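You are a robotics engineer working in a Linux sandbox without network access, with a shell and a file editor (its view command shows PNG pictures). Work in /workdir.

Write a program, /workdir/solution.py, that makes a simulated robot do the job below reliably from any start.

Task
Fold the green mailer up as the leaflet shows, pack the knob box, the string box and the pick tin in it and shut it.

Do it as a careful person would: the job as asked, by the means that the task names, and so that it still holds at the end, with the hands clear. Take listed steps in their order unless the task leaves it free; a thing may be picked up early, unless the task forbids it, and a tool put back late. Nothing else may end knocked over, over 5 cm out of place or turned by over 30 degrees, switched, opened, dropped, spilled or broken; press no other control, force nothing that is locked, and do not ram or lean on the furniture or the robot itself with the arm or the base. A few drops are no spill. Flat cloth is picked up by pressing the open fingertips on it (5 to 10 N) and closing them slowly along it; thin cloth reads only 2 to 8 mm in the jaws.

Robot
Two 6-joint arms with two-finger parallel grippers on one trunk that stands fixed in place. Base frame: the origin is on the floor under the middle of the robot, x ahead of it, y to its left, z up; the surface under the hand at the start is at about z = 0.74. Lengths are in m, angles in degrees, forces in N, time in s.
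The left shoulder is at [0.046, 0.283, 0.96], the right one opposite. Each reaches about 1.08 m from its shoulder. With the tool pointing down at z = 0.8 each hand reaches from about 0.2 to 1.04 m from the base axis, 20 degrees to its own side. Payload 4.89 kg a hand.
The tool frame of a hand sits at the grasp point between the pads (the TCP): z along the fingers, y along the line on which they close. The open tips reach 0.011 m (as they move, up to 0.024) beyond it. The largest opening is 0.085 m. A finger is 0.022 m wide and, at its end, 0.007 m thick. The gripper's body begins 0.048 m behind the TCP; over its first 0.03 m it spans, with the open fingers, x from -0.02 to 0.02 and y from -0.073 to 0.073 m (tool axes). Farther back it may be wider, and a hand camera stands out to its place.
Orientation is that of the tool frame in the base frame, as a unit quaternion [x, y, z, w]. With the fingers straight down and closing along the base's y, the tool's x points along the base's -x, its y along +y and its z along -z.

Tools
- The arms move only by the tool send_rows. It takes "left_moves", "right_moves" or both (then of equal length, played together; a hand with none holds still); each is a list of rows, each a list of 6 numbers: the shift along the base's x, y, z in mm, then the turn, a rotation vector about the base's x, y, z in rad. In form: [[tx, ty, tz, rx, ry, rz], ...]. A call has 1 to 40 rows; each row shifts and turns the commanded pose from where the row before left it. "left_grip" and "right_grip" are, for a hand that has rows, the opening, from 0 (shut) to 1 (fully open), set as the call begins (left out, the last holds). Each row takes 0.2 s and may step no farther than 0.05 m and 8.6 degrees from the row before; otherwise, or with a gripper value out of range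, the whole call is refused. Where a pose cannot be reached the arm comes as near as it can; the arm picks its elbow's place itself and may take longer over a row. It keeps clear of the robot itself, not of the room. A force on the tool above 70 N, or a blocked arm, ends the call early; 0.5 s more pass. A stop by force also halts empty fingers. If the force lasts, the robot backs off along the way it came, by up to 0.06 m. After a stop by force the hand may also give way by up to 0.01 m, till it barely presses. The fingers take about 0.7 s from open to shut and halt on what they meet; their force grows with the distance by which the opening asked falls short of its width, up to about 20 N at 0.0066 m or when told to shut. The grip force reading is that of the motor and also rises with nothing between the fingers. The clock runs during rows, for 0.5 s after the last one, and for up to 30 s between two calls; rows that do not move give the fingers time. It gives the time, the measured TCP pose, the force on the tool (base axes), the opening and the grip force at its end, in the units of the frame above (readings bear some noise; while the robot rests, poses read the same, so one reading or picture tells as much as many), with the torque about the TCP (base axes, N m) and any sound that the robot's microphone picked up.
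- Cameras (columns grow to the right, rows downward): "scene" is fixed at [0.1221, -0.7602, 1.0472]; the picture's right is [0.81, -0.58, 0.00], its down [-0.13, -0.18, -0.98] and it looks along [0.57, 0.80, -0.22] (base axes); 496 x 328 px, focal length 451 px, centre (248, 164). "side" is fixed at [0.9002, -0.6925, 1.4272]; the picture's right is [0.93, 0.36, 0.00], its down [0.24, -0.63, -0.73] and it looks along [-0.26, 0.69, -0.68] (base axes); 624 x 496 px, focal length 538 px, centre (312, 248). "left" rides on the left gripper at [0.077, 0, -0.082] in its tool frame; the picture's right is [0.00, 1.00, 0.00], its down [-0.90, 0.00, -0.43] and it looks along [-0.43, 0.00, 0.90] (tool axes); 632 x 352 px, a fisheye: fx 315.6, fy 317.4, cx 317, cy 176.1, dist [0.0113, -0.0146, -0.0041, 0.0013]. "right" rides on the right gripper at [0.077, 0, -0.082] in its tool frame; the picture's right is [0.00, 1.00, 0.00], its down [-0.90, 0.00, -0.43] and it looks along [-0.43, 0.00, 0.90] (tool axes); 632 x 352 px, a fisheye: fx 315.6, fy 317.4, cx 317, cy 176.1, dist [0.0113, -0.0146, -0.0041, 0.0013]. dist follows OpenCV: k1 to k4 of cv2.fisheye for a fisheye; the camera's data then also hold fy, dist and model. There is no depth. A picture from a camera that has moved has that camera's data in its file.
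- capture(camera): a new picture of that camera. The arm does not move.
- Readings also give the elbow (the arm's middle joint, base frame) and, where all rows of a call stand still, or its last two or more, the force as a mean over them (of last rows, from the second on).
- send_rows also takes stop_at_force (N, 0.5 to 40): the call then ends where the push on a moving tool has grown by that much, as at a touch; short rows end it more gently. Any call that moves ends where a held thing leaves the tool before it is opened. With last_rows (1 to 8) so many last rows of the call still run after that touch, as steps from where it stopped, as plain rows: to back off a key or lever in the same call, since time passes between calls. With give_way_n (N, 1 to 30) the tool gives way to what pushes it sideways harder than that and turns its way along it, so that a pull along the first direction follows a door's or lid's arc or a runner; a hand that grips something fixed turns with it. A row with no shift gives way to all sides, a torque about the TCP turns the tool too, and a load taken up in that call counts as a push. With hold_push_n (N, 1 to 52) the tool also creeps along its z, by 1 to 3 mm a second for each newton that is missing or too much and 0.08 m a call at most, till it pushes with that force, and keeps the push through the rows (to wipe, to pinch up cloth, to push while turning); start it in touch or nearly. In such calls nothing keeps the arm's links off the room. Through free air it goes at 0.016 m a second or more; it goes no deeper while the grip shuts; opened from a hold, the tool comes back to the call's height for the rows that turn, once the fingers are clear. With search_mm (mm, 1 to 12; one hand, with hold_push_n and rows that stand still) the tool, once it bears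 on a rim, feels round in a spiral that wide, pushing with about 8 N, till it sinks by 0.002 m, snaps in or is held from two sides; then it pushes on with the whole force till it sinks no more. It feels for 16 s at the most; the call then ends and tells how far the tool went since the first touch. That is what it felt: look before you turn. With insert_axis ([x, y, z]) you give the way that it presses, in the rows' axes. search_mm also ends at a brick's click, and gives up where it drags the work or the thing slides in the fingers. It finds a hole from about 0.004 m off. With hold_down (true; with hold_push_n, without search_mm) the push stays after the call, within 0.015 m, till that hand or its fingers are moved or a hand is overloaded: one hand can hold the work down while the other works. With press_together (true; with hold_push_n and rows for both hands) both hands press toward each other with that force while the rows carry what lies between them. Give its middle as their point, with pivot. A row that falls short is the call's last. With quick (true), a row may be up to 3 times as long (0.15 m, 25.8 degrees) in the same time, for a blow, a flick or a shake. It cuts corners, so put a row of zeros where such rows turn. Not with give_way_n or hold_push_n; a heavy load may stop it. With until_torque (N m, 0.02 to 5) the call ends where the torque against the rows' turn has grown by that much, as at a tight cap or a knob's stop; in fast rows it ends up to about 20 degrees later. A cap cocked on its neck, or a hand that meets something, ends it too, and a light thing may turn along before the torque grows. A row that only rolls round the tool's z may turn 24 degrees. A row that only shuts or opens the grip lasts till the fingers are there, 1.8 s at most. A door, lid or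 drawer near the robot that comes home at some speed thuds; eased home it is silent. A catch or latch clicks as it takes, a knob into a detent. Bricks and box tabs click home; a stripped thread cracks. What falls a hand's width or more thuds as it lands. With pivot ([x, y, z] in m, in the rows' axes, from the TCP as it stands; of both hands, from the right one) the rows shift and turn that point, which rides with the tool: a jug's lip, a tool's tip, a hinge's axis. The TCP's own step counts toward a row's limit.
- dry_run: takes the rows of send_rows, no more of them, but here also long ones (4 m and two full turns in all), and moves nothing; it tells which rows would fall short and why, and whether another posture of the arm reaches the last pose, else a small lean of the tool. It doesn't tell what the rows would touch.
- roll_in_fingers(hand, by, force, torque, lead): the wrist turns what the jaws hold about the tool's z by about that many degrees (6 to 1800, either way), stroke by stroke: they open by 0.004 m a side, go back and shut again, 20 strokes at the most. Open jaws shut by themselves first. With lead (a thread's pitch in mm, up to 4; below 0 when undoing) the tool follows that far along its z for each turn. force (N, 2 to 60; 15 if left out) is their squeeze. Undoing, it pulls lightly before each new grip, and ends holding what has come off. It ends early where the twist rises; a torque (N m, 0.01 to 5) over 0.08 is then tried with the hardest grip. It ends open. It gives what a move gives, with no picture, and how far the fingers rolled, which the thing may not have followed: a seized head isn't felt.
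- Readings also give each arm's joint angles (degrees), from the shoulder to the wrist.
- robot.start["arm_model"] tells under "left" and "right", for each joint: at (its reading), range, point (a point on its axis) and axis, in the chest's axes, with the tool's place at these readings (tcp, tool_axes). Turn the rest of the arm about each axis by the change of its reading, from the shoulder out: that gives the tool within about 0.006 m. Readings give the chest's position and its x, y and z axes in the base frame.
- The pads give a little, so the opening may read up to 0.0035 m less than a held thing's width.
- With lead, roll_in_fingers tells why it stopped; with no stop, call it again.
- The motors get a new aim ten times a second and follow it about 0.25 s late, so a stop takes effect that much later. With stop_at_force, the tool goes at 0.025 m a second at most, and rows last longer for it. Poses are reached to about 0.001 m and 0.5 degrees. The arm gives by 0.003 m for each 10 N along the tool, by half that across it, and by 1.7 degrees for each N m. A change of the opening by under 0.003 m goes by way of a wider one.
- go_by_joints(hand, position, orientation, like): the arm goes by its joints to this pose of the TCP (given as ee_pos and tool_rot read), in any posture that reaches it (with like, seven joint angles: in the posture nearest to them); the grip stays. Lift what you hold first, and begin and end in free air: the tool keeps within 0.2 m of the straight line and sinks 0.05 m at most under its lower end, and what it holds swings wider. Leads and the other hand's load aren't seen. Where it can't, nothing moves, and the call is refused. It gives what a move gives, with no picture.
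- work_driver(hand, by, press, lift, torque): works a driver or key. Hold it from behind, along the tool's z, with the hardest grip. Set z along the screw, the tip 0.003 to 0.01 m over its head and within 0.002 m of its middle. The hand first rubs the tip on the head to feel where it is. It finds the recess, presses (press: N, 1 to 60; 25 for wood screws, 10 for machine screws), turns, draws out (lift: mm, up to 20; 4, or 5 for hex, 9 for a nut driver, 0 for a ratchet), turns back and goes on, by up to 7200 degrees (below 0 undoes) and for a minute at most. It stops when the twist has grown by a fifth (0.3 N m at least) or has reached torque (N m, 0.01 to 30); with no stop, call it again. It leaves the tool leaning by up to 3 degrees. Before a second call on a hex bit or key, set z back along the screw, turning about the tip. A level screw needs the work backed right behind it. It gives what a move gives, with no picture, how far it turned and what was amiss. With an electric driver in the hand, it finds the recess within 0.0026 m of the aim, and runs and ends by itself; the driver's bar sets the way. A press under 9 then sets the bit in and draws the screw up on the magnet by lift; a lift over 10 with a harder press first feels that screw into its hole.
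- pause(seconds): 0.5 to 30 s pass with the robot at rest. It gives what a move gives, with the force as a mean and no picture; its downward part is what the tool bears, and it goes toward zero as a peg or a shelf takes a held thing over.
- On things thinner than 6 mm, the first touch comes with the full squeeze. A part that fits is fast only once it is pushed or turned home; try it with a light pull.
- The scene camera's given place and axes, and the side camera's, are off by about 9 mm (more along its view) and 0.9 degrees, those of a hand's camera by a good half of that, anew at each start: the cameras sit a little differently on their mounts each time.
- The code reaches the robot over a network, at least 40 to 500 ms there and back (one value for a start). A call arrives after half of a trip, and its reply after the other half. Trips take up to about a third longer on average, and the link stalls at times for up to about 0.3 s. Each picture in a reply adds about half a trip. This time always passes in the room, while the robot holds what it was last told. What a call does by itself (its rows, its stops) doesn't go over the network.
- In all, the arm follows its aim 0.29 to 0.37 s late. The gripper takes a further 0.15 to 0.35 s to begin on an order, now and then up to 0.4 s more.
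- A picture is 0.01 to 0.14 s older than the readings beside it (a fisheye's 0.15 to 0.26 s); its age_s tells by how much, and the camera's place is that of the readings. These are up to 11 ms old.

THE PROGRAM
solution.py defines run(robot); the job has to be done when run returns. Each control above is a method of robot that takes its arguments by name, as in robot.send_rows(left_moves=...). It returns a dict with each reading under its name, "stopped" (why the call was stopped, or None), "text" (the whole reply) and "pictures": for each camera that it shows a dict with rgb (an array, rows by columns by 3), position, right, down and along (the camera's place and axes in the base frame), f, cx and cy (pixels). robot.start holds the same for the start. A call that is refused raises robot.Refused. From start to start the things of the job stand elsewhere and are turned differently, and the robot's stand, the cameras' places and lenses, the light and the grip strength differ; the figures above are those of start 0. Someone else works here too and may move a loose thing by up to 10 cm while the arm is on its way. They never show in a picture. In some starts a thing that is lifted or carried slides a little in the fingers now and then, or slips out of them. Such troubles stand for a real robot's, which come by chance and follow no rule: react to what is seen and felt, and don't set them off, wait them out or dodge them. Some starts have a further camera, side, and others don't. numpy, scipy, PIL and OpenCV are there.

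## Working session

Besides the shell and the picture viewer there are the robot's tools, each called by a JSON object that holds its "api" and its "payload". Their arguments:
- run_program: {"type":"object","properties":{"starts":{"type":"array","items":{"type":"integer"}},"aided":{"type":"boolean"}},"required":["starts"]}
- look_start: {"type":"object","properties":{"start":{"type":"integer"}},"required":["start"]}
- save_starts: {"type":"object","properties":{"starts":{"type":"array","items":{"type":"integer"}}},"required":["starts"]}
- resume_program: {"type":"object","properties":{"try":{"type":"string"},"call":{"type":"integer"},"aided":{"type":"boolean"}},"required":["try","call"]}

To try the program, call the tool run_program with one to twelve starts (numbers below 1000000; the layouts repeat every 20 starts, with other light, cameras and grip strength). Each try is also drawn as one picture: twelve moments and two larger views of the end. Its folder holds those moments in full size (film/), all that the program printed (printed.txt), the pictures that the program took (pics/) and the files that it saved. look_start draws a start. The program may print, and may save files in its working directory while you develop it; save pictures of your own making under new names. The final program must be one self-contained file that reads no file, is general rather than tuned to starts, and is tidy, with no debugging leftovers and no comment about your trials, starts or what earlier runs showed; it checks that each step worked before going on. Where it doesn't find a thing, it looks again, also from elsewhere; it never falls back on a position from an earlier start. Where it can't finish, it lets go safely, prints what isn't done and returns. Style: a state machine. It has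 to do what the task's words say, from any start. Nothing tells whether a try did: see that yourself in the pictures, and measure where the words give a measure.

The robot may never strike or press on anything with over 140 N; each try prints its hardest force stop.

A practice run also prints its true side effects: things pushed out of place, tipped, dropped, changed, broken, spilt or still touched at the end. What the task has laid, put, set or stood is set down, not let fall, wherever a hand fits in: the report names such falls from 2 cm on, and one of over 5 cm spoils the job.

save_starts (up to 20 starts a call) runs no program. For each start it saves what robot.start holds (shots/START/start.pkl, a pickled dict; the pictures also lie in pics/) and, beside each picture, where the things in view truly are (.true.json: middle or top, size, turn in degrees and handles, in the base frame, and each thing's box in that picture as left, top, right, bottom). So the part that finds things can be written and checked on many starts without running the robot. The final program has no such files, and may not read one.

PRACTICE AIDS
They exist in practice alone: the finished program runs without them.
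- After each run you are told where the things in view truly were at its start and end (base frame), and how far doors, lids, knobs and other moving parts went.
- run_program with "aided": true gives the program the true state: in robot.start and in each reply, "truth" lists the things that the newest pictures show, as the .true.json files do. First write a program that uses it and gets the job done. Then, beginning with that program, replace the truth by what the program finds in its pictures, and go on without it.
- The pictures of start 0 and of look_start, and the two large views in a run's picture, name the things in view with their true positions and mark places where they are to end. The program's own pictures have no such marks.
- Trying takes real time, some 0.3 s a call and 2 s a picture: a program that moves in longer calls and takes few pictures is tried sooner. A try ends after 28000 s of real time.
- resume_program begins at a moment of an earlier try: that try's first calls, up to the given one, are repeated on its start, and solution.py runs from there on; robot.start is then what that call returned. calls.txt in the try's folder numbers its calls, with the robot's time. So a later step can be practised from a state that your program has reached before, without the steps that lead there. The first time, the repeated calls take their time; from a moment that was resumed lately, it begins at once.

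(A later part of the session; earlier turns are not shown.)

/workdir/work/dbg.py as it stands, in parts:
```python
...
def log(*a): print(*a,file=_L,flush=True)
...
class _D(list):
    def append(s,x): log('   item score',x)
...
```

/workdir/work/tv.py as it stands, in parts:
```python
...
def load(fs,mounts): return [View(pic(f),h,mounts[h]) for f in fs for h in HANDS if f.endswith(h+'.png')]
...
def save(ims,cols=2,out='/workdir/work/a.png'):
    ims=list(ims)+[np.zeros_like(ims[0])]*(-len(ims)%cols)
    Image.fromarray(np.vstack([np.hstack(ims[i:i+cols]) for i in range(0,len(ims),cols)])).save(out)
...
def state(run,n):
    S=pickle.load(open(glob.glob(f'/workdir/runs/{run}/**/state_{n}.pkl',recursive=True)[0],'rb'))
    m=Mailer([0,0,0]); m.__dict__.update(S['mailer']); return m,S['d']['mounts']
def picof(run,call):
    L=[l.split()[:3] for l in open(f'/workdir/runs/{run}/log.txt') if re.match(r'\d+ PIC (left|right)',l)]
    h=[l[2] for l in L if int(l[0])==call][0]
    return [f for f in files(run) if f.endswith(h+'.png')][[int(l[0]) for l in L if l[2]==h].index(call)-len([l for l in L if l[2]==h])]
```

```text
truly, parts that move: green mailer lid turns from 90 (shut) to 0 (open) degrees: -0 at the start, -11.9 to 91 on the way, 90.8 at the end; green mailer back wall turns from 90 (shut) to 0 (open) degrees: -0 at the start, -0.1 to 157.9 on the way, 91.2 at the end; green mailer right lid wing turns from 90 (shut) to 0 (open) degrees: 0 at the start, -0.1 to 164.9 on the way, 92.6 at the end; green mailer tuck flap turns from 90 (shut) to 0 (open) degrees: -0 at the start, -0 to 116.1 on the way, 88.8 at the end; green mailer right back ear turns from 90 (shut) to 0 (open) degrees: 0 at the start, -61.7 to 170.9 on the way, 89.5 at the end; green mailer left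 lid wing turns from 90 (shut) to 0 (open) degrees: 0 at the start, -0.1 to 170 on the way, 91 at the end; green mailer right inner wall turns from 90 (shut) to 0 (open) degrees: -0 at the start, -0 to 110.9 on the way, 88.2 at the end; green mailer left back ear turns from 90 (shut) to 0 (open) degrees: 0 at the start, -61.7 to 165.8 on the way, 89.5 at the end
undone []

start 504: the program ran to its end; ended at 1286 s after 525 calls; force stops 0; side effects: none; picture: runs/048_start504/film.png
truly, at the start (base frame, m): green mailer middle [0.61, -0.15, 0.741], turned 58.0 degrees; knob box middle [0.558, 0.242, 0.751], turned 15.0 degrees; green mailer inside top [0.606, -0.148, 0.743], turned 58.0 degrees; string box middle [0.712, 0.243, 0.749], turned -102.0 degrees; pick tin middle [0.753, 0.131, 0.748], turned 79.0 degrees; thumbwheel middle [0.79, 0.31, 0.765], turned -90.0 degrees; tailpiece middle [0.66, 0.32, 0.746], turned -93.0 degrees; thumbwheel middle [0.83, 0.31, 0.765], turned -90.0 degrees; saddle bridge middle [0.66, 0.383, 0.747], turned -87.0 degrees; dome knob middle [0.76, 0.383, 0.749], turned -90.0 degrees; thumbwheel block middle [0.83, 0.31, 0.754], turned -90.0 degrees; switch tip middle [0.87, 0.31, 0.763], turned -90.0 degrees; dome knob middle [0.818, 0.383, 0.749], turned -90.0 degrees; green mailer left outer wall middle [0.542, -0.26, 0.741], turned to -0.0 degrees (shut 90.0, open 0.0); green mailer back wall middle [0.54, -0.107, 0.741], turned to -0.0 degrees (shut 90.0, open 0.0); green mailer left back ear middle [0.479, -0.208, 0.741], turned to 0.0 degrees (shut 90.0, open 0.0)
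truly, at the end (base frame, m): green mailer middle [0.495, -0.131, 0.741], turned -83.0 degrees; knob box middle [0.498, -0.126, 0.754], turned 7.0 degrees; green mailer inside top [0.499, -0.131, 0.743], turned -83.0 degrees; string box middle [0.505, -0.177, 0.752], turned 3.0 degrees; pick tin middle [0.494, -0.084, 0.751], turned -173.0 degrees; green mailer right wall top middle [0.506, -0.226, 0.803], turned to 87.9 degrees (shut 90.0, open 0.0); green mailer left wall top middle [0.485, -0.037, 0.803], turned to 87.9 degrees (shut 90.0, open 0.0); green mailer right front ear middle [0.477, -0.229, 0.771], turned to 89.4 degrees (shut 90.0, open 0.0); green mailer right outer wall middle [0.507, -0.229, 0.772], turned to 89.5 degrees (shut 90.0, open 0.0); green mailer left front ear middle [0.456, -0.04, 0.771], turned to 89.4 degrees (shut 90.0, open 0.0); green mailer left outer wall middle [0.484, -0.034, 0.772], turned to 89.5 degrees (shut 90.0, open 0.0); green mailer right inner wall middle [0.506, -0.222, 0.773], turned to 91.4 degrees (shut 90.0, open 0.0); green mailer right lid wing middle [0.506, -0.215, 0.778], turned to 96.0 degrees (shut 90.0, open 0.0); green mailer left inner wall middle [0.485, -0.041, 0.773], turned to 91.4 degrees (shut 90.0, open 0.0); green mailer left lid wing middle [0.487, -0.046, 0.778], turned to 92.0 degrees (shut 90.0, open 0.0); green mailer right back ear middle [0.534, -0.223, 0.77], turned to 89.5 degrees (shut 90.0, open 0.0)
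truly, parts that move: green mailer left outer wall turns from 90 (shut) to 0 (open) degrees: -0 at the start, -0.2 to 90.4 on the way, 89.5 at the end; green mailer back wall turns from 90 (shut) to 0 (open) degrees: -0 at the start, -0 to 157.6 on the way, 91.2 at the end; green mailer left back ear turns from 90 (shut) to 0 (open) degrees: 0 at the start, -60.6 to 163.7 on the way, 89.5 at the end; green mailer left wall top turns from 90 (shut) to 0 (open) degrees: -0 at the start, -0.1 to 99.3 on the way, 87.9 at the end; green mailer front wall turns from 90 (shut) to 0 (open) degrees: 0 at the start, -0.2 to 157.6 on the way, 89.2 at the end; green mailer left front ear turns from 90 (shut) to 0 (open) degrees: -0 at the start, -66.3 to 170 on the way, 89.4 at the end; green mailer left inner wall turns from 90 (shut) to 0 (open) degrees: -0 at the start, -0 to 109.9 on the way, 91.4 at the end; green mailer left lid wing turns from 90 (shut) to 0 (open) degrees: 0 at the start, -0.1 to 163 on the way, 92 at the end
Could not lock the left side wall: the side wall did not lock.
undone []

start 506: the program ran to its end; ended at 1201 s after 526 calls; force stops 0; side effects: none; picture: runs/048_start506/film.png
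truly, at the start (base frame, m): green mailer middle [0.66, -0.083, 0.741], turned 71.0 degrees; knob box middle [0.459, 0.192, 0.751], turned -141.0 degrees; green mailer inside top [0.656, -0.082, 0.743], turned 71.0 degrees; string box middle [0.489, 0.293, 0.749], turned -105.0 degrees; pick tin middle [0.725, 0.19, 0.748], turned -100.0 degrees; tailpiece middle [0.56, 0.37, 0.746], turned -93.0 degrees; thumbwheel middle [0.69, 0.36, 0.765], turned -90.0 degrees; thumbwheel middle [0.73, 0.36, 0.765], turned -90.0 degrees; saddle bridge middle [0.56, 0.433, 0.747], turned -87.0 degrees; dome knob middle [0.66, 0.433, 0.749], turned -90.0 degrees; thumbwheel block middle [0.73, 0.36, 0.754], turned -90.0 degrees; green mailer left front ear middle [0.698, -0.22, 0.741], turned to -0.0 degrees (shut 90.0, open 0.0); green mailer left wall top middle [0.607, -0.237, 0.741], turned to -0.0 degrees (shut 90.0, open 0.0); green mailer left inner wall middle [0.597, -0.268, 0.741], turned to -0.0 degrees (shut 90.0, open 0.0); switch tip middle [0.77, 0.36, 0.763], turned -90.0 degrees; green mailer left outer wall middle [0.618, -0.205, 0.741], turned to -0.0 degrees (shut 90.0, open 0.0)
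truly, at the end (base frame, m): green mailer middle [0.465, -0.031, 0.741], turned -88.0 degrees; knob box middle [0.47, -0.026, 0.754], turned -179.0 degrees; green mailer inside top [0.469, -0.031, 0.743], turned -88.0 degrees; string box middle [0.472, -0.076, 0.752], turned 177.0 degrees; pick tin middle [0.466, 0.017, 0.751], turned 1.0 degrees; green mailer right wall top middle [0.468, -0.126, 0.803], turned to 87.7 degrees (shut 90.0, open 0.0); green mailer left wall top middle [0.461, 0.064, 0.803], turned to 86.8 degrees (shut 90.0, open 0.0); green mailer right front ear middle [0.439, -0.127, 0.771], turned to 89.4 degrees (shut 90.0, open 0.0); green mailer right outer wall middle [0.468, -0.13, 0.772], turned to 89.5 degrees (shut 90.0, open 0.0); green mailer left front ear middle [0.432, 0.063, 0.771], turned to 89.5 degrees (shut 90.0, open 0.0); green mailer right inner wall middle [0.468, -0.122, 0.773], turned to 91.6 degrees (shut 90.0, open 0.0); green mailer left outer wall middle [0.461, 0.067, 0.772], turned to 89.6 degrees (shut 90.0, open 0.0); green mailer right lid wing middle [0.469, -0.116, 0.778], turned to 95.3 degrees (shut 90.0, open 0.0); green mailer left inner wall middle [0.461, 0.06, 0.773], turned to 92.5 degrees (shut 90.0, open 0.0); green mailer left lid wing middle [0.463, 0.055, 0.778], turned to 92.2 degrees (shut 90.0, open 0.0); green mailer right back ear middle [0.496, -0.125, 0.77], turned to 89.5 degrees (shut 90.0, open 0.0)
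truly, parts that move: green mailer left front ear turns from 90 (shut) to 0 (open) degrees: -0 at the start, -65.2 to 170.2 on the way, 89.5 at the end; green mailer left wall top turns from 90 (shut) to 0 (open) degrees: -0 at the start, -0.3 to 99.2 on the way, 86.8 at the end; green mailer left inner wall turns from 90 (shut) to 0 (open) degrees: -0 at the start, -0 to 111 on the way, 92.5 at the end; green mailer left outer wall turns from 90 (shut) to 0 (open) degrees: -0 at the start, -0.2 to 90.4 on the way, 89.6 at the end; green mailer left back ear turns from 90 (shut) to 0 (open) degrees: 0 at the start, -58.1 to 164.6 on the way, 89.5 at the end; green mailer tuck flap turns from 90 (shut) to 0 (open) degrees: -0 at the start, -0 to 116.5 on the way, 88.3 at the end; green mailer right lid wing turns from 90 (shut) to 0 (open) degrees: 0 at the start, -0.1 to 169 on the way, 95.3 at the end; green mailer left lid wing turns from 90 (shut) to 0 (open) degrees: 0 at the start, -0.1 to 171.3 on the way, 92.2 at the end
undone []

start 507: the program ran to its end; ended at 1141 s after 505 calls; force stops 0; side effects: none; picture: runs/048_start507/film.png
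truly, at the start (base frame, m): green mailer middle [0.524, -0.118, 0.741], turned 179.0 degrees; knob box middle [0.771, 0.133, 0.751], turned 107.0 degrees; green mailer inside top [0.524, -0.122, 0.743], turned 179.0 degrees; string box middle [0.52, 0.144, 0.749], turned -153.0 degrees; pick tin middle [0.62, 0.142, 0.748], turned 7.0 degrees; thumbwheel middle [0.74, 0.26, 0.765], turned -90.0 degrees; tailpiece middle [0.61, 0.27, 0.746], turned -93.0 degrees; saddle bridge middle [0.61, 0.333, 0.747], turned -87.0 degrees; dome knob middle [0.71, 0.333, 0.749], turned -90.0 degrees; thumbwheel middle [0.78, 0.26, 0.765], turned -90.0 degrees; thumbwheel block middle [0.78, 0.26, 0.754], turned -90.0 degrees; dome knob middle [0.768, 0.333, 0.749], turned -90.0 degrees; switch tip middle [0.82, 0.26, 0.763], turned -90.0 degrees; green mailer lid middle [0.521, -0.281, 0.741], turned to -0.0 degrees (shut 90.0, open 0.0); green mailer left lid wing middle [0.63, -0.283, 0.741], turned to 0.0 degrees (shut 90.0, open 0.0); green mailer back wall middle [0.523, -0.201, 0.741], turned to -0.0 degrees (shut 90.0, open 0.0)
truly, at the end (base frame, m): green mailer middle [0.465, -0.145, 0.741], turned -86.0 degrees; knob box middle [0.472, -0.136, 0.754], turned -176.0 degrees; green mailer inside top [0.469, -0.145, 0.743], turned -86.0 degrees; string box middle [0.472, -0.189, 0.752], turned -179.0 degrees; pick tin middle [0.467, -0.094, 0.751], turned 4.0 degrees; green mailer right wall top middle [0.473, -0.24, 0.802], turned to 91.2 degrees (shut 90.0, open 0.0); green mailer left wall top middle [0.458, -0.05, 0.803], turned to 85.4 degrees (shut 90.0, open 0.0); green mailer right front ear middle [0.443, -0.242, 0.771], turned to 89.4 degrees (shut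 90.0, open 0.0); green mailer right outer wall middle [0.473, -0.243, 0.772], turned to 89.5 degrees (shut 90.0, open 0.0); green mailer right inner wall middle [0.472, -0.236, 0.773], turned to 88.1 degrees (shut 90.0, open 0.0); green mailer right lid wing middle [0.473, -0.23, 0.778], turned to 93.9 degrees (shut 90.0, open 0.0); green mailer left front ear middle [0.429, -0.052, 0.771], turned to 89.5 degrees (shut 90.0, open 0.0); green mailer left outer wall middle [0.458, -0.047, 0.772], turned to 89.6 degrees (shut 90.0, open 0.0); green mailer left inner wall middle [0.459, -0.054, 0.773], turned to 93.9 degrees (shut 90.0, open 0.0); green mailer left lid wing middle [0.46, -0.059, 0.778], turned to 93.1 degrees (shut 90.0, open 0.0); green mailer right back ear middle [0.501, -0.238, 0.77], turned to 89.5 degrees (shut 90.0, open 0.0)
truly, parts that move: green mailer lid turns from 90 (shut) to 0 (open) degrees: -0 at the start, -10 to 91.4 on the way, 91.2 at the end; green mailer left lid wing turns from 90 (shut) to 0 (open) degrees: 0 at the start, 0 to 166.3 on the way, 93.1 at the end; green mailer back wall turns from 90 (shut) to 0 (open) degrees: -0 at the start, -0 to 156.9 on the way, 91.2 at the end; green mailer left back ear turns from 90 (shut) to 0 (open) degrees: 0 at the start, -57.8 to 165 on the way, 89.5 at the end; green mailer tuck flap turns from 90 (shut) to 0 (open) degrees: -0 at the start, -0 to 115.5 on the way, 88.3 at the end; green mailer right lid wing turns from 90 (shut) to 0 (open) degrees: 0 at the start, -0.1 to 165.9 on the way, 93.9 at the end; green mailer right back ear turns from 90 (shut) to 0 (open) degrees: 0 at the start, -57.8 to 167.8 on the way, 89.5 at the end; green mailer right front ear turns from 90 (shut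) to 0 (open) degrees: -0 at the start, -68.1 to 171.8 on the way, 89.4 at the end
undone []

start 508: the program ran to its end; ended at 1106 s after 504 calls; force stops 0; side effects: none; picture: runs/048_start508/film.png
truly, at the start (base frame, m): green mailer middle [0.444, -0.223, 0.741], turned -126.0 degrees; knob box middle [0.736, 0.028, 0.751], turned -93.0 degrees; green mailer inside top [0.447, -0.225, 0.743], turned -126.0 degrees; string box middle [0.592, 0.126, 0.749], turned 99.0 degrees; pick tin middle [0.459, 0.042, 0.748], turned 109.0 degrees; green mailer lid middle [0.576, -0.317, 0.741], turned to -0.0 degrees (shut 90.0, open 0.0); green mailer back wall middle [0.511, -0.271, 0.741], turned to -0.0 degrees (shut 90.0, open 0.0); green mailer right lid wing middle [0.512, -0.406, 0.741], turned to 0.0 degrees (shut 90.0, open 0.0); green mailer right back ear middle [0.441, -0.365, 0.741], turned to 0.0 degrees (shut 90.0, open 0.0); green mailer tuck flap middle [0.638, -0.362, 0.741], turned to -0.0 degrees (shut 90.0, open 0.0); tailpiece middle [0.56, 0.22, 0.746], turned -93.0 degrees; green mailer left lid wing middle [0.64, -0.228, 0.741], turned to 0.0 degrees (shut 90.0, open 0.0); green mailer left back ear middle [0.578, -0.174, 0.741], turned to 0.0 degrees (shut 90.0, open 0.0); thumbwheel middle [0.69, 0.21, 0.765], turned -90.0 degrees; green mailer right outer wall middle [0.369, -0.328, 0.741], turned to -0.0 degrees (shut 90.0, open 0.0); saddle bridge middle [0.56, 0.283, 0.747], turned -87.0 degrees
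truly, at the end (base frame, m): green mailer middle [0.495, -0.208, 0.741], turned -86.0 degrees; knob box middle [0.5, -0.202, 0.754], turned 5.0 degrees; green mailer inside top [0.499, -0.207, 0.743], turned -86.0 degrees; string box middle [0.504, -0.252, 0.752], turned -178.0 degrees; pick tin middle [0.496, -0.16, 0.751], turned -175.0 degrees; green mailer right wall top middle [0.502, -0.303, 0.803], turned to 90.4 degrees (shut 90.0, open 0.0); green mailer left wall top middle [0.488, -0.113, 0.803], turned to 87.0 degrees (shut 90.0, open 0.0); green mailer right front ear middle [0.472, -0.305, 0.771], turned to 89.4 degrees (shut 90.0, open 0.0); green mailer right outer wall middle [0.502, -0.306, 0.772], turned to 89.5 degrees (shut 90.0, open 0.0); green mailer left front ear middle [0.458, -0.115, 0.771], turned to 89.4 degrees (shut 90.0, open 0.0); green mailer left outer wall middle [0.487, -0.109, 0.772], turned to 89.6 degrees (shut 90.0, open 0.0); green mailer right inner wall middle [0.501, -0.299, 0.773], turned to 88.9 degrees (shut 90.0, open 0.0); green mailer right lid wing middle [0.502, -0.292, 0.778], turned to 96.1 degrees (shut 90.0, open 0.0); green mailer left inner wall middle [0.488, -0.116, 0.773], turned to 92.3 degrees (shut 90.0, open 0.0); green mailer left lid wing middle [0.489, -0.122, 0.778], turned to 92.4 degrees (shut 90.0, open 0.0); green mailer right back ear middle [0.53, -0.3, 0.77], turned to 89.5 degrees (shut 90.0, open 0.0)
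truly, parts that move: green mailer lid turns from 90 (shut) to 0 (open) degrees: -0 at the start, -11 to 91.4 on the way, 91.3 at the end; green mailer back wall turns from 90 (shut) to 0 (open) degrees: -0 at the start, -0 to 157.4 on the way, 91.2 at the end; green mailer right lid wing turns from 90 (shut) to 0 (open) degrees: 0 at the start, 0 to 168.1 on the way, 96.1 at the end; green mailer right back ear turns from 90 (shut) to 0 (open) degrees: 0 at the start, -59.3 to 166.7 on the way, 89.5 at the end; green mailer tuck flap turns from 90 (shut) to 0 (open) degrees: -0 at the start, -0 to 117 on the way, 88.3 at the end; green mailer left lid wing turns from 90 (shut) to 0 (open) degrees: 0 at the start, 0 to 165 on the way, 92.4 at the end; green mailer left back ear turns from 90 (shut) to 0 (open) degrees: 0 at the start, -59.3 to 164.6 on the way, 89.5 at the end; green mailer right outer wall turns from 90 (shut) to 0 (open) degrees: -0 at the start, -0.2 to 90.4 on the way, 89.5 at the end
undone []

start 510: the program ran to its end; ended at 1097 s after 493 calls; force stops 0; side effects: none; picture: runs/048_start510/film.png
truly, at the start (base frame, m): green mailer middle [0.556, -0.23, 0.741], turned -81.0 degrees; knob box middle [0.591, 0.124, 0.751], turned -76.0 degrees; green mailer inside top [0.56, -0.23, 0.743], turned -81.0 degrees; string box middle [0.722, 0.016, 0.749], turned -145.0 degrees; pick tin middle [0.748, 0.111, 0.748], turned -124.0 degrees; thumbwheel middle [0.69, 0.21, 0.765], turned -90.0 degrees; tailpiece middle [0.56, 0.22, 0.746], turned -93.0 degrees; saddle bridge middle [0.56, 0.283, 0.747], turned -87.0 degrees; dome knob middle [0.66, 0.283, 0.749], turned -90.0 degrees; thumbwheel middle [0.73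, 0.21, 0.765], turned -90.0 degrees; green mailer right front ear middle [0.494, -0.359, 0.741], turned to -0.0 degrees (shut 90.0, open 0.0); green mailer front wall middle [0.475, -0.243, 0.741], turned to 0.0 degrees (shut 90.0, open 0.0); green mailer right outer wall middle [0.576, -0.358, 0.741], turned to -0.0 degrees (shut 90.0, open 0.0); dome knob middle [0.718, 0.283, 0.749], turned -90.0 degrees; thumbwheel block middle [0.73, 0.21, 0.754], turned -90.0 degrees; green mailer right wall top middle [0.581, -0.391, 0.741], turned to -0.0 degrees (shut 90.0, open 0.0)
truly, at the end (base frame, m): green mailer middle [0.478, -0.205, 0.741], turned -86.0 degrees; knob box middle [0.482, -0.201, 0.754], turned 3.0 degrees; green mailer inside top [0.482, -0.205, 0.743], turned -86.0 degrees; string box middle [0.486, -0.25, 0.752], turned -177.0 degrees; pick tin middle [0.48, -0.158, 0.751], turned -177.0 degrees; green mailer right wall top middle [0.486, -0.3, 0.802], turned to 93.4 degrees (shut 90.0, open 0.0); green mailer left wall top middle [0.471, -0.11, 0.803], turned to 86.4 degrees (shut 90.0, open 0.0); green mailer right front ear middle [0.456, -0.302, 0.771], turned to 89.4 degrees (shut 90.0, open 0.0); green mailer right outer wall middle [0.486, -0.303, 0.772], turned to 89.6 degrees (shut 90.0, open 0.0); green mailer left front ear middle [0.442, -0.113, 0.771], turned to 89.4 degrees (shut 90.0, open 0.0); green mailer left outer wall middle [0.471, -0.107, 0.772], turned to 89.6 degrees (shut 90.0, open 0.0); green mailer right inner wall middle [0.485, -0.296, 0.772], turned to 85.9 degrees (shut 90.0, open 0.0); green mailer right lid wing middle [0.486, -0.29, 0.778], turned to 94.7 degrees (shut 90.0, open 0.0); green mailer left inner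 wall middle [0.471, -0.114, 0.773], turned to 93.0 degrees (shut 90.0, open 0.0); green mailer left lid wing middle [0.473, -0.12, 0.778], turned to 94.3 degrees (shut 90.0, open 0.0); green mailer right back ear middle [0.514, -0.298, 0.77], turned to 89.5 degrees (shut 90.0, open 0.0)
truly, parts that move: green mailer right front ear turns from 90 (shut) to 0 (open) degrees: -0 at the start, -67.8 to 166.5 on the way, 89.4 at the end; green mailer front wall turns from 90 (shut) to 0 (open) degrees: 0 at the start, 0 to 158.1 on the way, 89.1 at the end; green mailer right outer wall turns from 90 (shut) to 0 (open) degrees: -0 at the start, -0.2 to 90.5 on the way, 89.6 at the end; green mailer right wall top turns from 90 (shut) to 0 (open) degrees: -0 at the start, -0.3 to 98.9 on the way, 93.4 at the end; green mailer left front ear turns from 90 (shut) to 0 (open) degrees: -0 at the start, -67.8 to 167.1 on the way, 89.4 at the end; green mailer left inner wall turns from 90 (shut) to 0 (open) degrees: -0 at the start, -0 to 110.5 on the way, 93 at the end; green mailer right inner wall turns from 90 (shut) to 0 (open) degrees: -0 at the start, -0 to 110.8 on the way, 85.9 at the end; green mailer right back ear turns from 90 (shut) to 0 (open) degrees: 0 at the start, -58.6 to 169.5 on the way, 89.5 at the end
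Could not pack the knob box: the knob box left the fingers.
undone []

start 512: the program ran to its end; ended at 1163 s after 527 calls; force stops 0; side effects: none; picture: runs/048_start512/film.png
truly, at the start (base frame, m): green mailer middle [0.691, -0.154, 0.741], turned 108.0 degrees; knob box middle [0.805, 0.001, 0.751], turned 170.0 degrees; green mailer inside top [0.687, -0.155, 0.743], turned 108.0 degrees; string box middle [0.387, 0.073, 0.749], turned 78.0 degrees; pick tin middle [0.778, 0.086, 0.748], turned 147.0 degrees; green mailer left lid wing middle [0.571, -0.309, 0.741], turned to 0.0 degrees (shut 90.0, open 0.0); green mailer left back ear middle [0.651, -0.291, 0.741], turned to 0.0 degrees (shut 90.0, open 0.0); green mailer tuck flap middle [0.464, -0.229, 0.741], turned to -0.0 degrees (shut 90.0, open 0.0); green mailer lid middle [0.537, -0.205, 0.741], turned to -0.0 degrees (shut 90.0, open 0.0); tailpiece middle [0.61, 0.27, 0.746], turned -93.0 degrees; green mailer back wall middle [0.613, -0.18, 0.741], turned to -0.0 degrees (shut 90.0, open 0.0); green mailer right inner wall middle [0.629, 0.032, 0.741], turned to -0.0 degrees (shut 90.0, open 0.0); green mailer left outer wall middle [0.731, -0.276, 0.741], turned to -0.0 degrees (shut 90.0, open 0.0); green mailer left wall top middle [0.742, -0.309, 0.741], turned to -0.0 degrees (shut 90.0, open 0.0); green mailer right wall top middle [0.64, 0.001, 0.741], turned to -0.0 degrees (shut 90.0, open 0.0); saddle bridge middle [0.61, 0.333, 0.747], turned -87.0 degrees
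truly, at the end (base frame, m): green mailer middle [0.53, -0.176, 0.741], turned -97.0 degrees; knob box middle [0.833, -0.01, 0.751], turned 168.0 degrees; green mailer inside top [0.534, -0.176, 0.743], turned -97.0 degrees; string box middle [0.529, -0.231, 0.752], turned -11.0 degrees; pick tin middle [0.545, -0.121, 0.751], turned 176.0 degrees; green mailer left lid wing middle [0.599, -0.074, 0.852], turned to 0.0 degrees (shut 90.0, open 0.0); green mailer right lid wing middle [0.571, -0.291, 0.852], turned to 0.4 degrees (shut 90.0, open 0.0); green mailer right wall top middle [0.518, -0.27, 0.803], turned to 87.9 degrees (shut 90.0, open 0.0); green mailer left wall top middle [0.542, -0.081, 0.803], turned to 86.6 degrees (shut 90.0, open 0.0); green mailer right front ear middle [0.489, -0.266, 0.771], turned to 89.4 degrees (shut 90.0, open 0.0); green mailer right outer wall middle [0.517, -0.273, 0.772], turned to 89.5 degrees (shut 90.0, open 0.0); green mailer left outer wall middle [0.543, -0.078, 0.772], turned to 89.5 degrees (shut 90.0, open 0.0); green mailer left front ear middle [0.514, -0.077, 0.771], turned to 89.4 degrees (shut 90.0, open 0.0); green mailer right inner wall middle [0.518, -0.266, 0.773], turned to 91.4 degrees (shut 90.0, open 0.0); green mailer left inner wall middle [0.542, -0.085, 0.773], turned to 92.8 degrees (shut 90.0, open 0.0); green mailer right back ear middle [0.547, -0.274, 0.771], turned to 89.4 degrees (shut 90.0, open 0.0)
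truly, parts that move: green mailer left lid wing turns from 90 (shut) to 0 (open) degrees: 0 at the start, -0.1 to 0.4 on the way, 0 at the end; green mailer left back ear turns from 90 (shut) to 0 (open) degrees: 0 at the start, -63.9 to 166.4 on the way, 89.4 at the end; green mailer tuck flap turns from 90 (shut) to 0 (open) degrees: -0 at the start, -0 to 89.1 on the way, 42.4 at the end; green mailer lid turns from 90 (shut) to 0 (open) degrees: -0 at the start, -13.1 to 8.5 on the way, -1.4 at the end; green mailer back wall turns from 90 (shut) to 0 (open) degrees: -0 at the start, -0.1 to 158.4 on the way, 88.5 at the end; green mailer right inner wall turns from 90 (shut) to 0 (open) degrees: -0 at the start, -0 to 110.3 on the way, 91.4 at the end; green mailer left outer wall turns from 90 (shut) to 0 (open) degrees: -0 at the start, -0.2 to 90.4 on the way, 89.5 at the end; green mailer left wall top turns from 90 (shut) to 0 (open) degrees: -0 at the start, -0.4 to 99.2 on the way, 86.6 at the end
Could not pack the knob box: the knob box is not where it was seen.
Could not pack the knob box: the knob box is not where it was seen.
Could not pack the knob box: the knob box is not where it was seen.
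Could not pack the knob box: the knob box is not where it was seen.
Could not pack the knob box: the knob box is not where it was seen.
Could not pack the knob box: the knob box is not where it was seen.
undone ['pack the knob box']

start 513: the program ran to its end; ended at 1250 s after 509 calls; force stops 0; side effects: none; picture: runs/048_start513/film.png
truly, at the start (base frame, m): green mailer middle [0.719, -0.035, 0.741], turned 131.0 degrees; knob box middle [0.537, 0.198, 0.751], turned -47.0 degrees; green mailer inside top [0.716, -0.038, 0.743], turned 131.0 degrees; string box middle [0.666, 0.298, 0.749], turned -81.0 degrees; pick tin middle [0.825, 0.222, 0.748], turned 112.0 degrees; saddle bridge middle [0.66, 0.433, 0.747], turned -87.0 degrees; tailpiece middle [0.66, 0.37, 0.746], turned -93.0 degrees; dome knob middle [0.76, 0.433, 0.749], turned -90.0 degrees; thumbwheel middle [0.79, 0.36, 0.765], turned -90.0 degrees; green mailer lid middle [0.597, -0.143, 0.741], turned to -0.0 degrees (shut 90.0, open 0.0); dome knob middle [0.818, 0.433, 0.749], turned -90.0 degrees; thumbwheel middle [0.83, 0.36, 0.765], turned -90.0 degrees; green mailer back wall middle [0.657, -0.09, 0.741], turned to -0.0 degrees (shut 90.0, open 0.0); green mailer tuck flap middle [0.539, -0.193, 0.741], turned to -0.0 degrees (shut 90.0, open 0.0); green mailer left lid wing middle [0.669, -0.225, 0.741], turned to 0.0 degrees (shut 90.0, open 0.0); thumbwheel block middle [0.83, 0.36, 0.754], turned -90.0 degrees
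truly, at the end (base frame, m): green mailer middle [0.498, -0.069, 0.741], turned -89.0 degrees; knob box middle [0.503, -0.063, 0.754], turned 0.0 degrees; green mailer inside top [0.502, -0.069, 0.743], turned -89.0 degrees; string box middle [0.502, -0.113, 0.752], turned -1.0 degrees; pick tin middle [0.501, -0.02, 0.751], turned -180.0 degrees; green mailer right wall top middle [0.499, -0.164, 0.803], turned to 90.1 degrees (shut 90.0, open 0.0); green mailer left wall top middle [0.496, 0.027, 0.803], turned to 86.3 degrees (shut 90.0, open 0.0); green mailer right front ear middle [0.47, -0.164, 0.771], turned to 89.4 degrees (shut 90.0, open 0.0); green mailer right outer wall middle [0.499, -0.167, 0.772], turned to 89.5 degrees (shut 90.0, open 0.0); green mailer left front ear middle [0.467, 0.026, 0.771], turned to 89.5 degrees (shut 90.0, open 0.0); green mailer left outer wall middle [0.496, 0.03, 0.772], turned to 89.6 degrees (shut 90.0, open 0.0); green mailer right lid wing middle [0.5, -0.155, 0.778], turned to 91.6 degrees (shut 90.0, open 0.0); green mailer right inner wall middle [0.499, -0.16, 0.773], turned to 89.3 degrees (shut 90.0, open 0.0); green mailer left inner wall middle [0.496, 0.023, 0.773], turned to 93.0 degrees (shut 90.0, open 0.0); green mailer left lid wing middle [0.497, 0.018, 0.778], turned to 91.5 degrees (shut 90.0, open 0.0); green mailer right back ear middle [0.528, -0.163, 0.77], turned to 89.5 degrees (shut 90.0, open 0.0)
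truly, parts that move: green mailer lid turns from 90 (shut) to 0 (open) degrees: -0 at the start, -10.7 to 91.4 on the way, 91.2 at the end; green mailer back wall turns from 90 (shut) to 0 (open) degrees: -0 at the start, -0.1 to 157.4 on the way, 91.3 at the end; green mailer tuck flap turns from 90 (shut) to 0 (open) degrees: -0 at the start, -0 to 115.3 on the way, 88.3 at the end; green mailer left lid wing turns from 90 (shut) to 0 (open) degrees: 0 at the start, 0 to 169 on the way, 91.5 at the end; green mailer left back ear turns from 90 (shut) to 0 (open) degrees: 0 at the start, -59.6 to 164.8 on the way, 89.5 at the end; green mailer right lid wing turns from 90 (shut) to 0 (open) degrees: 0 at the start, -0.1 to 168.9 on the way, 91.6 at the end; green mailer right inner wall turns from 90 (shut) to 0 (open) degrees: -0 at the start, -0 to 99.3 on the way, 89.3 at the end; green mailer right wall top turns from 90 (shut) to 0 (open) degrees: -0 at the start, -0.2 to 98.9 on the way, 90.1 at the end
Could not pack the knob box: the knob box left the fingers.
undone []

start 515: the program ran to its end; ended at 1046 s after 497 calls; force stops 0; side effects: none; picture: runs/048_start515/film.png
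truly, at the start (base frame, m): green mailer middle [0.66, -0.166, 0.741], turned -125.0 degrees; knob box middle [0.577, 0.099, 0.751], turned -138.0 degrees; green mailer inside top [0.663, -0.168, 0.743], turned -125.0 degrees; string box middle [0.686, 0.131, 0.749], turned 0.0 degrees; pick tin middle [0.834, 0.119, 0.748], turned 91.0 degrees; tailpiece middle [0.66, 0.27, 0.746], turned -93.0 degrees; saddle bridge middle [0.66, 0.333, 0.747], turned -87.0 degrees; thumbwheel middle [0.79, 0.26, 0.765], turned -90.0 degrees; dome knob middle [0.76, 0.333, 0.749], turned -90.0 degrees; thumbwheel middle [0.83, 0.26, 0.765], turned -90.0 degrees; green mailer right lid wing middle [0.728, -0.349, 0.741], turned to 0.0 degrees (shut 90.0, open 0.0); green mailer right back ear middle [0.657, -0.308, 0.741], turned to 0.0 degrees (shut 90.0, open 0.0); dome knob middle [0.818, 0.333, 0.749], turned -90.0 degrees; thumbwheel block middle [0.83, 0.26, 0.754], turned -90.0 degrees; green mailer right wall top middle [0.565, -0.298, 0.741], turned to -0.0 degrees (shut 90.0, open 0.0); green mailer right inner wall middle [0.546, -0.325, 0.741], turned to -0.0 degrees (shut 90.0, open 0.0)
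truly, at the end (base frame, m): green mailer middle [0.499, -0.154, 0.741], turned -87.0 degrees; knob box middle [0.505, -0.149, 0.754], turned -179.0 degrees; green mailer inside top [0.503, -0.154, 0.743], turned -87.0 degrees; string box middle [0.503, -0.2, 0.752], turned 0.0 degrees; pick tin middle [0.504, -0.107, 0.751], turned -179.0 degrees; green mailer right wall top middle [0.503, -0.249, 0.802], turned to 92.5 degrees (shut 90.0, open 0.0); green mailer left wall top middle [0.494, -0.059, 0.803], turned to 88.6 degrees (shut 90.0, open 0.0); green mailer right front ear middle [0.472, -0.25, 0.772], turned to 89.4 degrees (shut 90.0, open 0.0); green mailer right outer wall middle [0.503, -0.252, 0.772], turned to 89.6 degrees (shut 90.0, open 0.0); green mailer left front ear middle [0.464, -0.06, 0.772], turned to 89.7 degrees (shut 90.0, open 0.0); green mailer left outer wall middle [0.494, -0.055, 0.772], turned to 89.5 degrees (shut 90.0, open 0.0); green mailer right lid wing middle [0.503, -0.239, 0.779], turned to 95.1 degrees (shut 90.0, open 0.0); green mailer right inner wall middle [0.503, -0.245, 0.773], turned to 86.8 degrees (shut 90.0, open 0.0); green mailer left lid wing middle [0.496, -0.067, 0.779], turned to 90.8 degrees (shut 90.0, open 0.0); green mailer left inner wall middle [0.495, -0.063, 0.773], turned to 90.7 degrees (shut 90.0, open 0.0); green mailer right back ear middle [0.531, -0.248, 0.77], turned to 89.5 degrees (shut 90.0, open 0.0)
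truly, parts that move: green mailer right lid wing turns from 90 (shut) to 0 (open) degrees: 0 at the start, 0 to 168.2 on the way, 95.1 at the end; green mailer right back ear turns from 90 (shut) to 0 (open) degrees: 0 at the start, -63.2 to 167 on the way, 89.5 at the end; green mailer right wall top turns from 90 (shut) to 0 (open) degrees: -0 at the start, -0.3 to 98.3 on the way, 92.5 at the end; green mailer right inner wall turns from 90 (shut) to 0 (open) degrees: -0 at the start, -0 to 110.5 on the way, 86.8 at the end; green mailer right outer wall turns from 90 (shut) to 0 (open) degrees: -0 at the start, -0.1 to 90.1 on the way, 89.6 at the end; green mailer lid turns from 90 (shut) to 0 (open) degrees: -0 at the start, -12.5 to 90.7 on the way, 90.5 at the end; green mailer right front ear turns from 90 (shut) to 0 (open) degrees: -0 at the start, -68.1 to 171.8 on the way, 89.4 at the end; green mailer left front ear turns from 90 (shut) to 0 (open) degrees: -0 at the start, -68.1 to 172 on the way, 89.7 at the end
undone []

start 518: the program ran to its end; ended at 1023 s after 508 calls; force stops 1, the hardest at 70 N; side effects: none; picture: runs/048_start518/film.png
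truly, at the start (base frame, m): green mailer middle [0.546, -0.188, 0.741], turned 44.0 degrees; knob box middle [0.504, 0.175, 0.751], turned -87.0 degrees; green mailer inside top [0.544, -0.185, 0.743], turned 44.0 degrees; string box middle [0.65, 0.091, 0.749], turned -112.0 degrees; pick tin middle [0.75, 0.121, 0.748], turned 137.0 degrees; tailpiece middle [0.61, 0.32, 0.746], turned -93.0 degrees; saddle bridge middle [0.61, 0.383, 0.747], turned -87.0 degrees; green mailer left front ear middle [0.518, -0.328, 0.741], turned to -0.0 degrees (shut 90.0, open 0.0); thumbwheel middle [0.74, 0.31, 0.765], turned -90.0 degrees; green mailer front wall middle [0.603, -0.247, 0.741], turned to 0.0 degrees (shut 90.0, open 0.0); green mailer left outer wall middle [0.454, -0.278, 0.741], turned to -0.0 degrees (shut 90.0, open 0.0); dome knob middle [0.71, 0.383, 0.749], turned -90.0 degrees; green mailer left wall top middle [0.43, -0.301, 0.741], turned to -0.0 degrees (shut 90.0, open 0.0); thumbwheel middle [0.78, 0.31, 0.765], turned -90.0 degrees; green mailer left inner wall middle [0.406, -0.324, 0.741], turned to -0.0 degrees (shut 90.0, open 0.0); green mailer left back ear middle [0.406, -0.212, 0.741], turned to 0.0 degrees (shut 90.0, open 0.0)
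truly, at the end (base frame, m): green mailer middle [0.472, -0.137, 0.741], turned -88.0 degrees; knob box middle [0.479, -0.133, 0.754], turned 2.0 degrees; green mailer inside top [0.476, -0.137, 0.743], turned -88.0 degrees; string box middle [0.479, -0.183, 0.752], turned -180.0 degrees; pick tin middle [0.479, -0.09, 0.751], turned -177.0 degrees; green mailer right wall top middle [0.476, -0.232, 0.803], turned to 88.7 degrees (shut 90.0, open 0.0); green mailer left wall top middle [0.469, -0.042, 0.803], turned to 88.8 degrees (shut 90.0, open 0.0); green mailer right front ear middle [0.446, -0.233, 0.771], turned to 89.4 degrees (shut 90.0, open 0.0); green mailer right outer wall middle [0.476, -0.235, 0.772], turned to 89.5 degrees (shut 90.0, open 0.0); green mailer left front ear middle [0.44, -0.043, 0.771], turned to 89.4 degrees (shut 90.0, open 0.0); green mailer left outer wall middle [0.469, -0.038, 0.772], turned to 89.5 degrees (shut 90.0, open 0.0); green mailer right inner wall middle [0.476, -0.228, 0.773], turned to 90.6 degrees (shut 90.0, open 0.0); green mailer right lid wing middle [0.477, -0.223, 0.778], turned to 92.7 degrees (shut 90.0, open 0.0); green mailer left lid wing middle [0.471, -0.05, 0.778], turned to 89.9 degrees (shut 90.0, open 0.0); green mailer left inner wall middle [0.469, -0.045, 0.773], turned to 90.6 degrees (shut 90.0, open 0.0); green mailer right back ear middle [0.504, -0.231, 0.77], turned to 89.5 degrees (shut 90.0, open 0.0)
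truly, parts that move: green mailer left front ear turns from 90 (shut) to 0 (open) degrees: -0 at the start, -68.5 to 169.5 on the way, 89.4 at the end; green mailer front wall turns from 90 (shut) to 0 (open) degrees: 0 at the start, 0 to 158.3 on the way, 89.2 at the end; green mailer left outer wall turns from 90 (shut) to 0 (open) degrees: -0 at the start, -0.2 to 90.5 on the way, 89.5 at the end; green mailer left wall top turns from 90 (shut) to 0 (open) degrees: -0 at the start, -0.2 to 98.1 on the way, 88.8 at the end; green mailer left inner wall turns from 90 (shut) to 0 (open) degrees: -0 at the start, -0 to 99.6 on the way, 90.6 at the end; green mailer left back ear turns from 90 (shut) to 0 (open) degrees: 0 at the start, -65.6 to 166.5 on the way, 89.5 at the end; green mailer back wall turns from 90 (shut) to 0 (open) degrees: -0 at the start, -0.1 to 158.8 on the way, 91.2 at the end; green mailer right lid wing turns from 90 (shut) to 0 (open) degrees: 0 at the start, -0.1 to 166 on the way, 92.7 at the end
Could not turn the mailer to the robot: a move was stopped (stopped in row 40 (right hand): the force on the tool passed its limit at 70 N (the readings are from after the stop); the commanded pose is now the measured one).
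undone []
```

```bash
cd /workdir/work; awk '/pack the string/{p=1} p' ../runs/048_start202/log.txt | grep -v "watch_from" | cut -c1-130 | sed -n 4,14p; awk '/pack the knob/{p=1} p' ../runs/048_start512/log.txt | grep -v "watch_from" | cut -c1-130 | sed -n 4,20p; grep -E "knob box\[|^==" ../runs/048_start512/log.txt | sed -E 's/PIC.*(knob box[^]]*]).*/\1/' | head -12 | tr '\n' ';'; cat > t1.py <<'E'
from tv import *
ims=[]
for run,key in (('048_start202','pack the string'),('048_start512','pack the knob')):
    on=False; k=0
    for l in open(f'/workdir/runs/{run}/log.txt'):
        if l.startswith('=='): on=key in l; n=l.split()[1]
        if on and 'PIC left' in l and k<2:
            M,mo=state(run,n); v=load([picof(run,int(l.split()[0]))],mo)[0]; k+=1
            ims.append(v.rgb.clip(0,255).astype(np.uint8))
save(ims)
E
python t1.py
```

```text
356 pack1515/pick L[-291.7  191.1   47.9] F[-0.2  0.1 -0.1] w63.0 
357 PIC left
   item score (0.48, 0.0)
358 pack1515/pick/search_item L[-292.9  190.   280.6] F[-0.2 -0.5  0.3] w63.0 
359 pack1515/pick/search_item/views_from L[500.4 148.  279.8] F[-0.1 -0.2  0.1] w63.0 
360 PIC left
   item score (0.78, 0.77)
361 pack1515/pick L[-291.5  189.7   48.6] F[-0.   0.2 -0.5] w63.0 
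362 PIC left
   item score (0.47, 0.01)
363 pack1515/pick/search_item L[-292.8  189.1  278.7] F[-0.1 -0.2  0.2] w63.0 
407 pack1515/pick L[-207.5  248.    48.5] F[ 0.   0.1 -0.3] w59.6 
408 PIC left
   item score (0.92, 0.96)
409 pack1515/pick L[-203.8  273.3   49.2] F[-0.2 -0.1 -0.2] w59.6 
410 PIC left
   item score (0.64, 0.66)
411 pack1515/pick L[-209.6  263.2   50.1] F[-0.3  0.3 -0.1] w59.6 
412 PIC left
   item score (0.73, 0.94)
413 pack1515/pick L[-203.4  276.7   45.8] F[ 0.1 -0.1 -0.1] w59.6 
414 PIC left
   item score (0.63, 0.67)
415 pack1515/pick L[-211.   265.8   47.7] F[-0.   0.  -0.2] w59.6 
416 PIC left
   item score (0.73, 0.87)
!! FAIL the knob box is not where it was seen
417 back_off999 L[-211.8  265.1   85.6] F[-0.2  0.   0.3] w69.5 
== 0 0s find the mailer and the parts 0;3 knob box[805.   1. 751. 170.   0.];== 11 16s make room for the work 0;== 11 16s turn the mailer to the robot 0;17 knob box[833. -10. 751. 168.   0.];== 63 112s bring the parts within reach 0;== 63 112s measure the mailer's place 0;== 72 124s fold up the front wall 0;== 105 186s bend the tuck flap 0;== 143 259s raise the back wall 0;== 165 317s fold up the back wall 0;== 192 380s fold in the right ears 0;
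```

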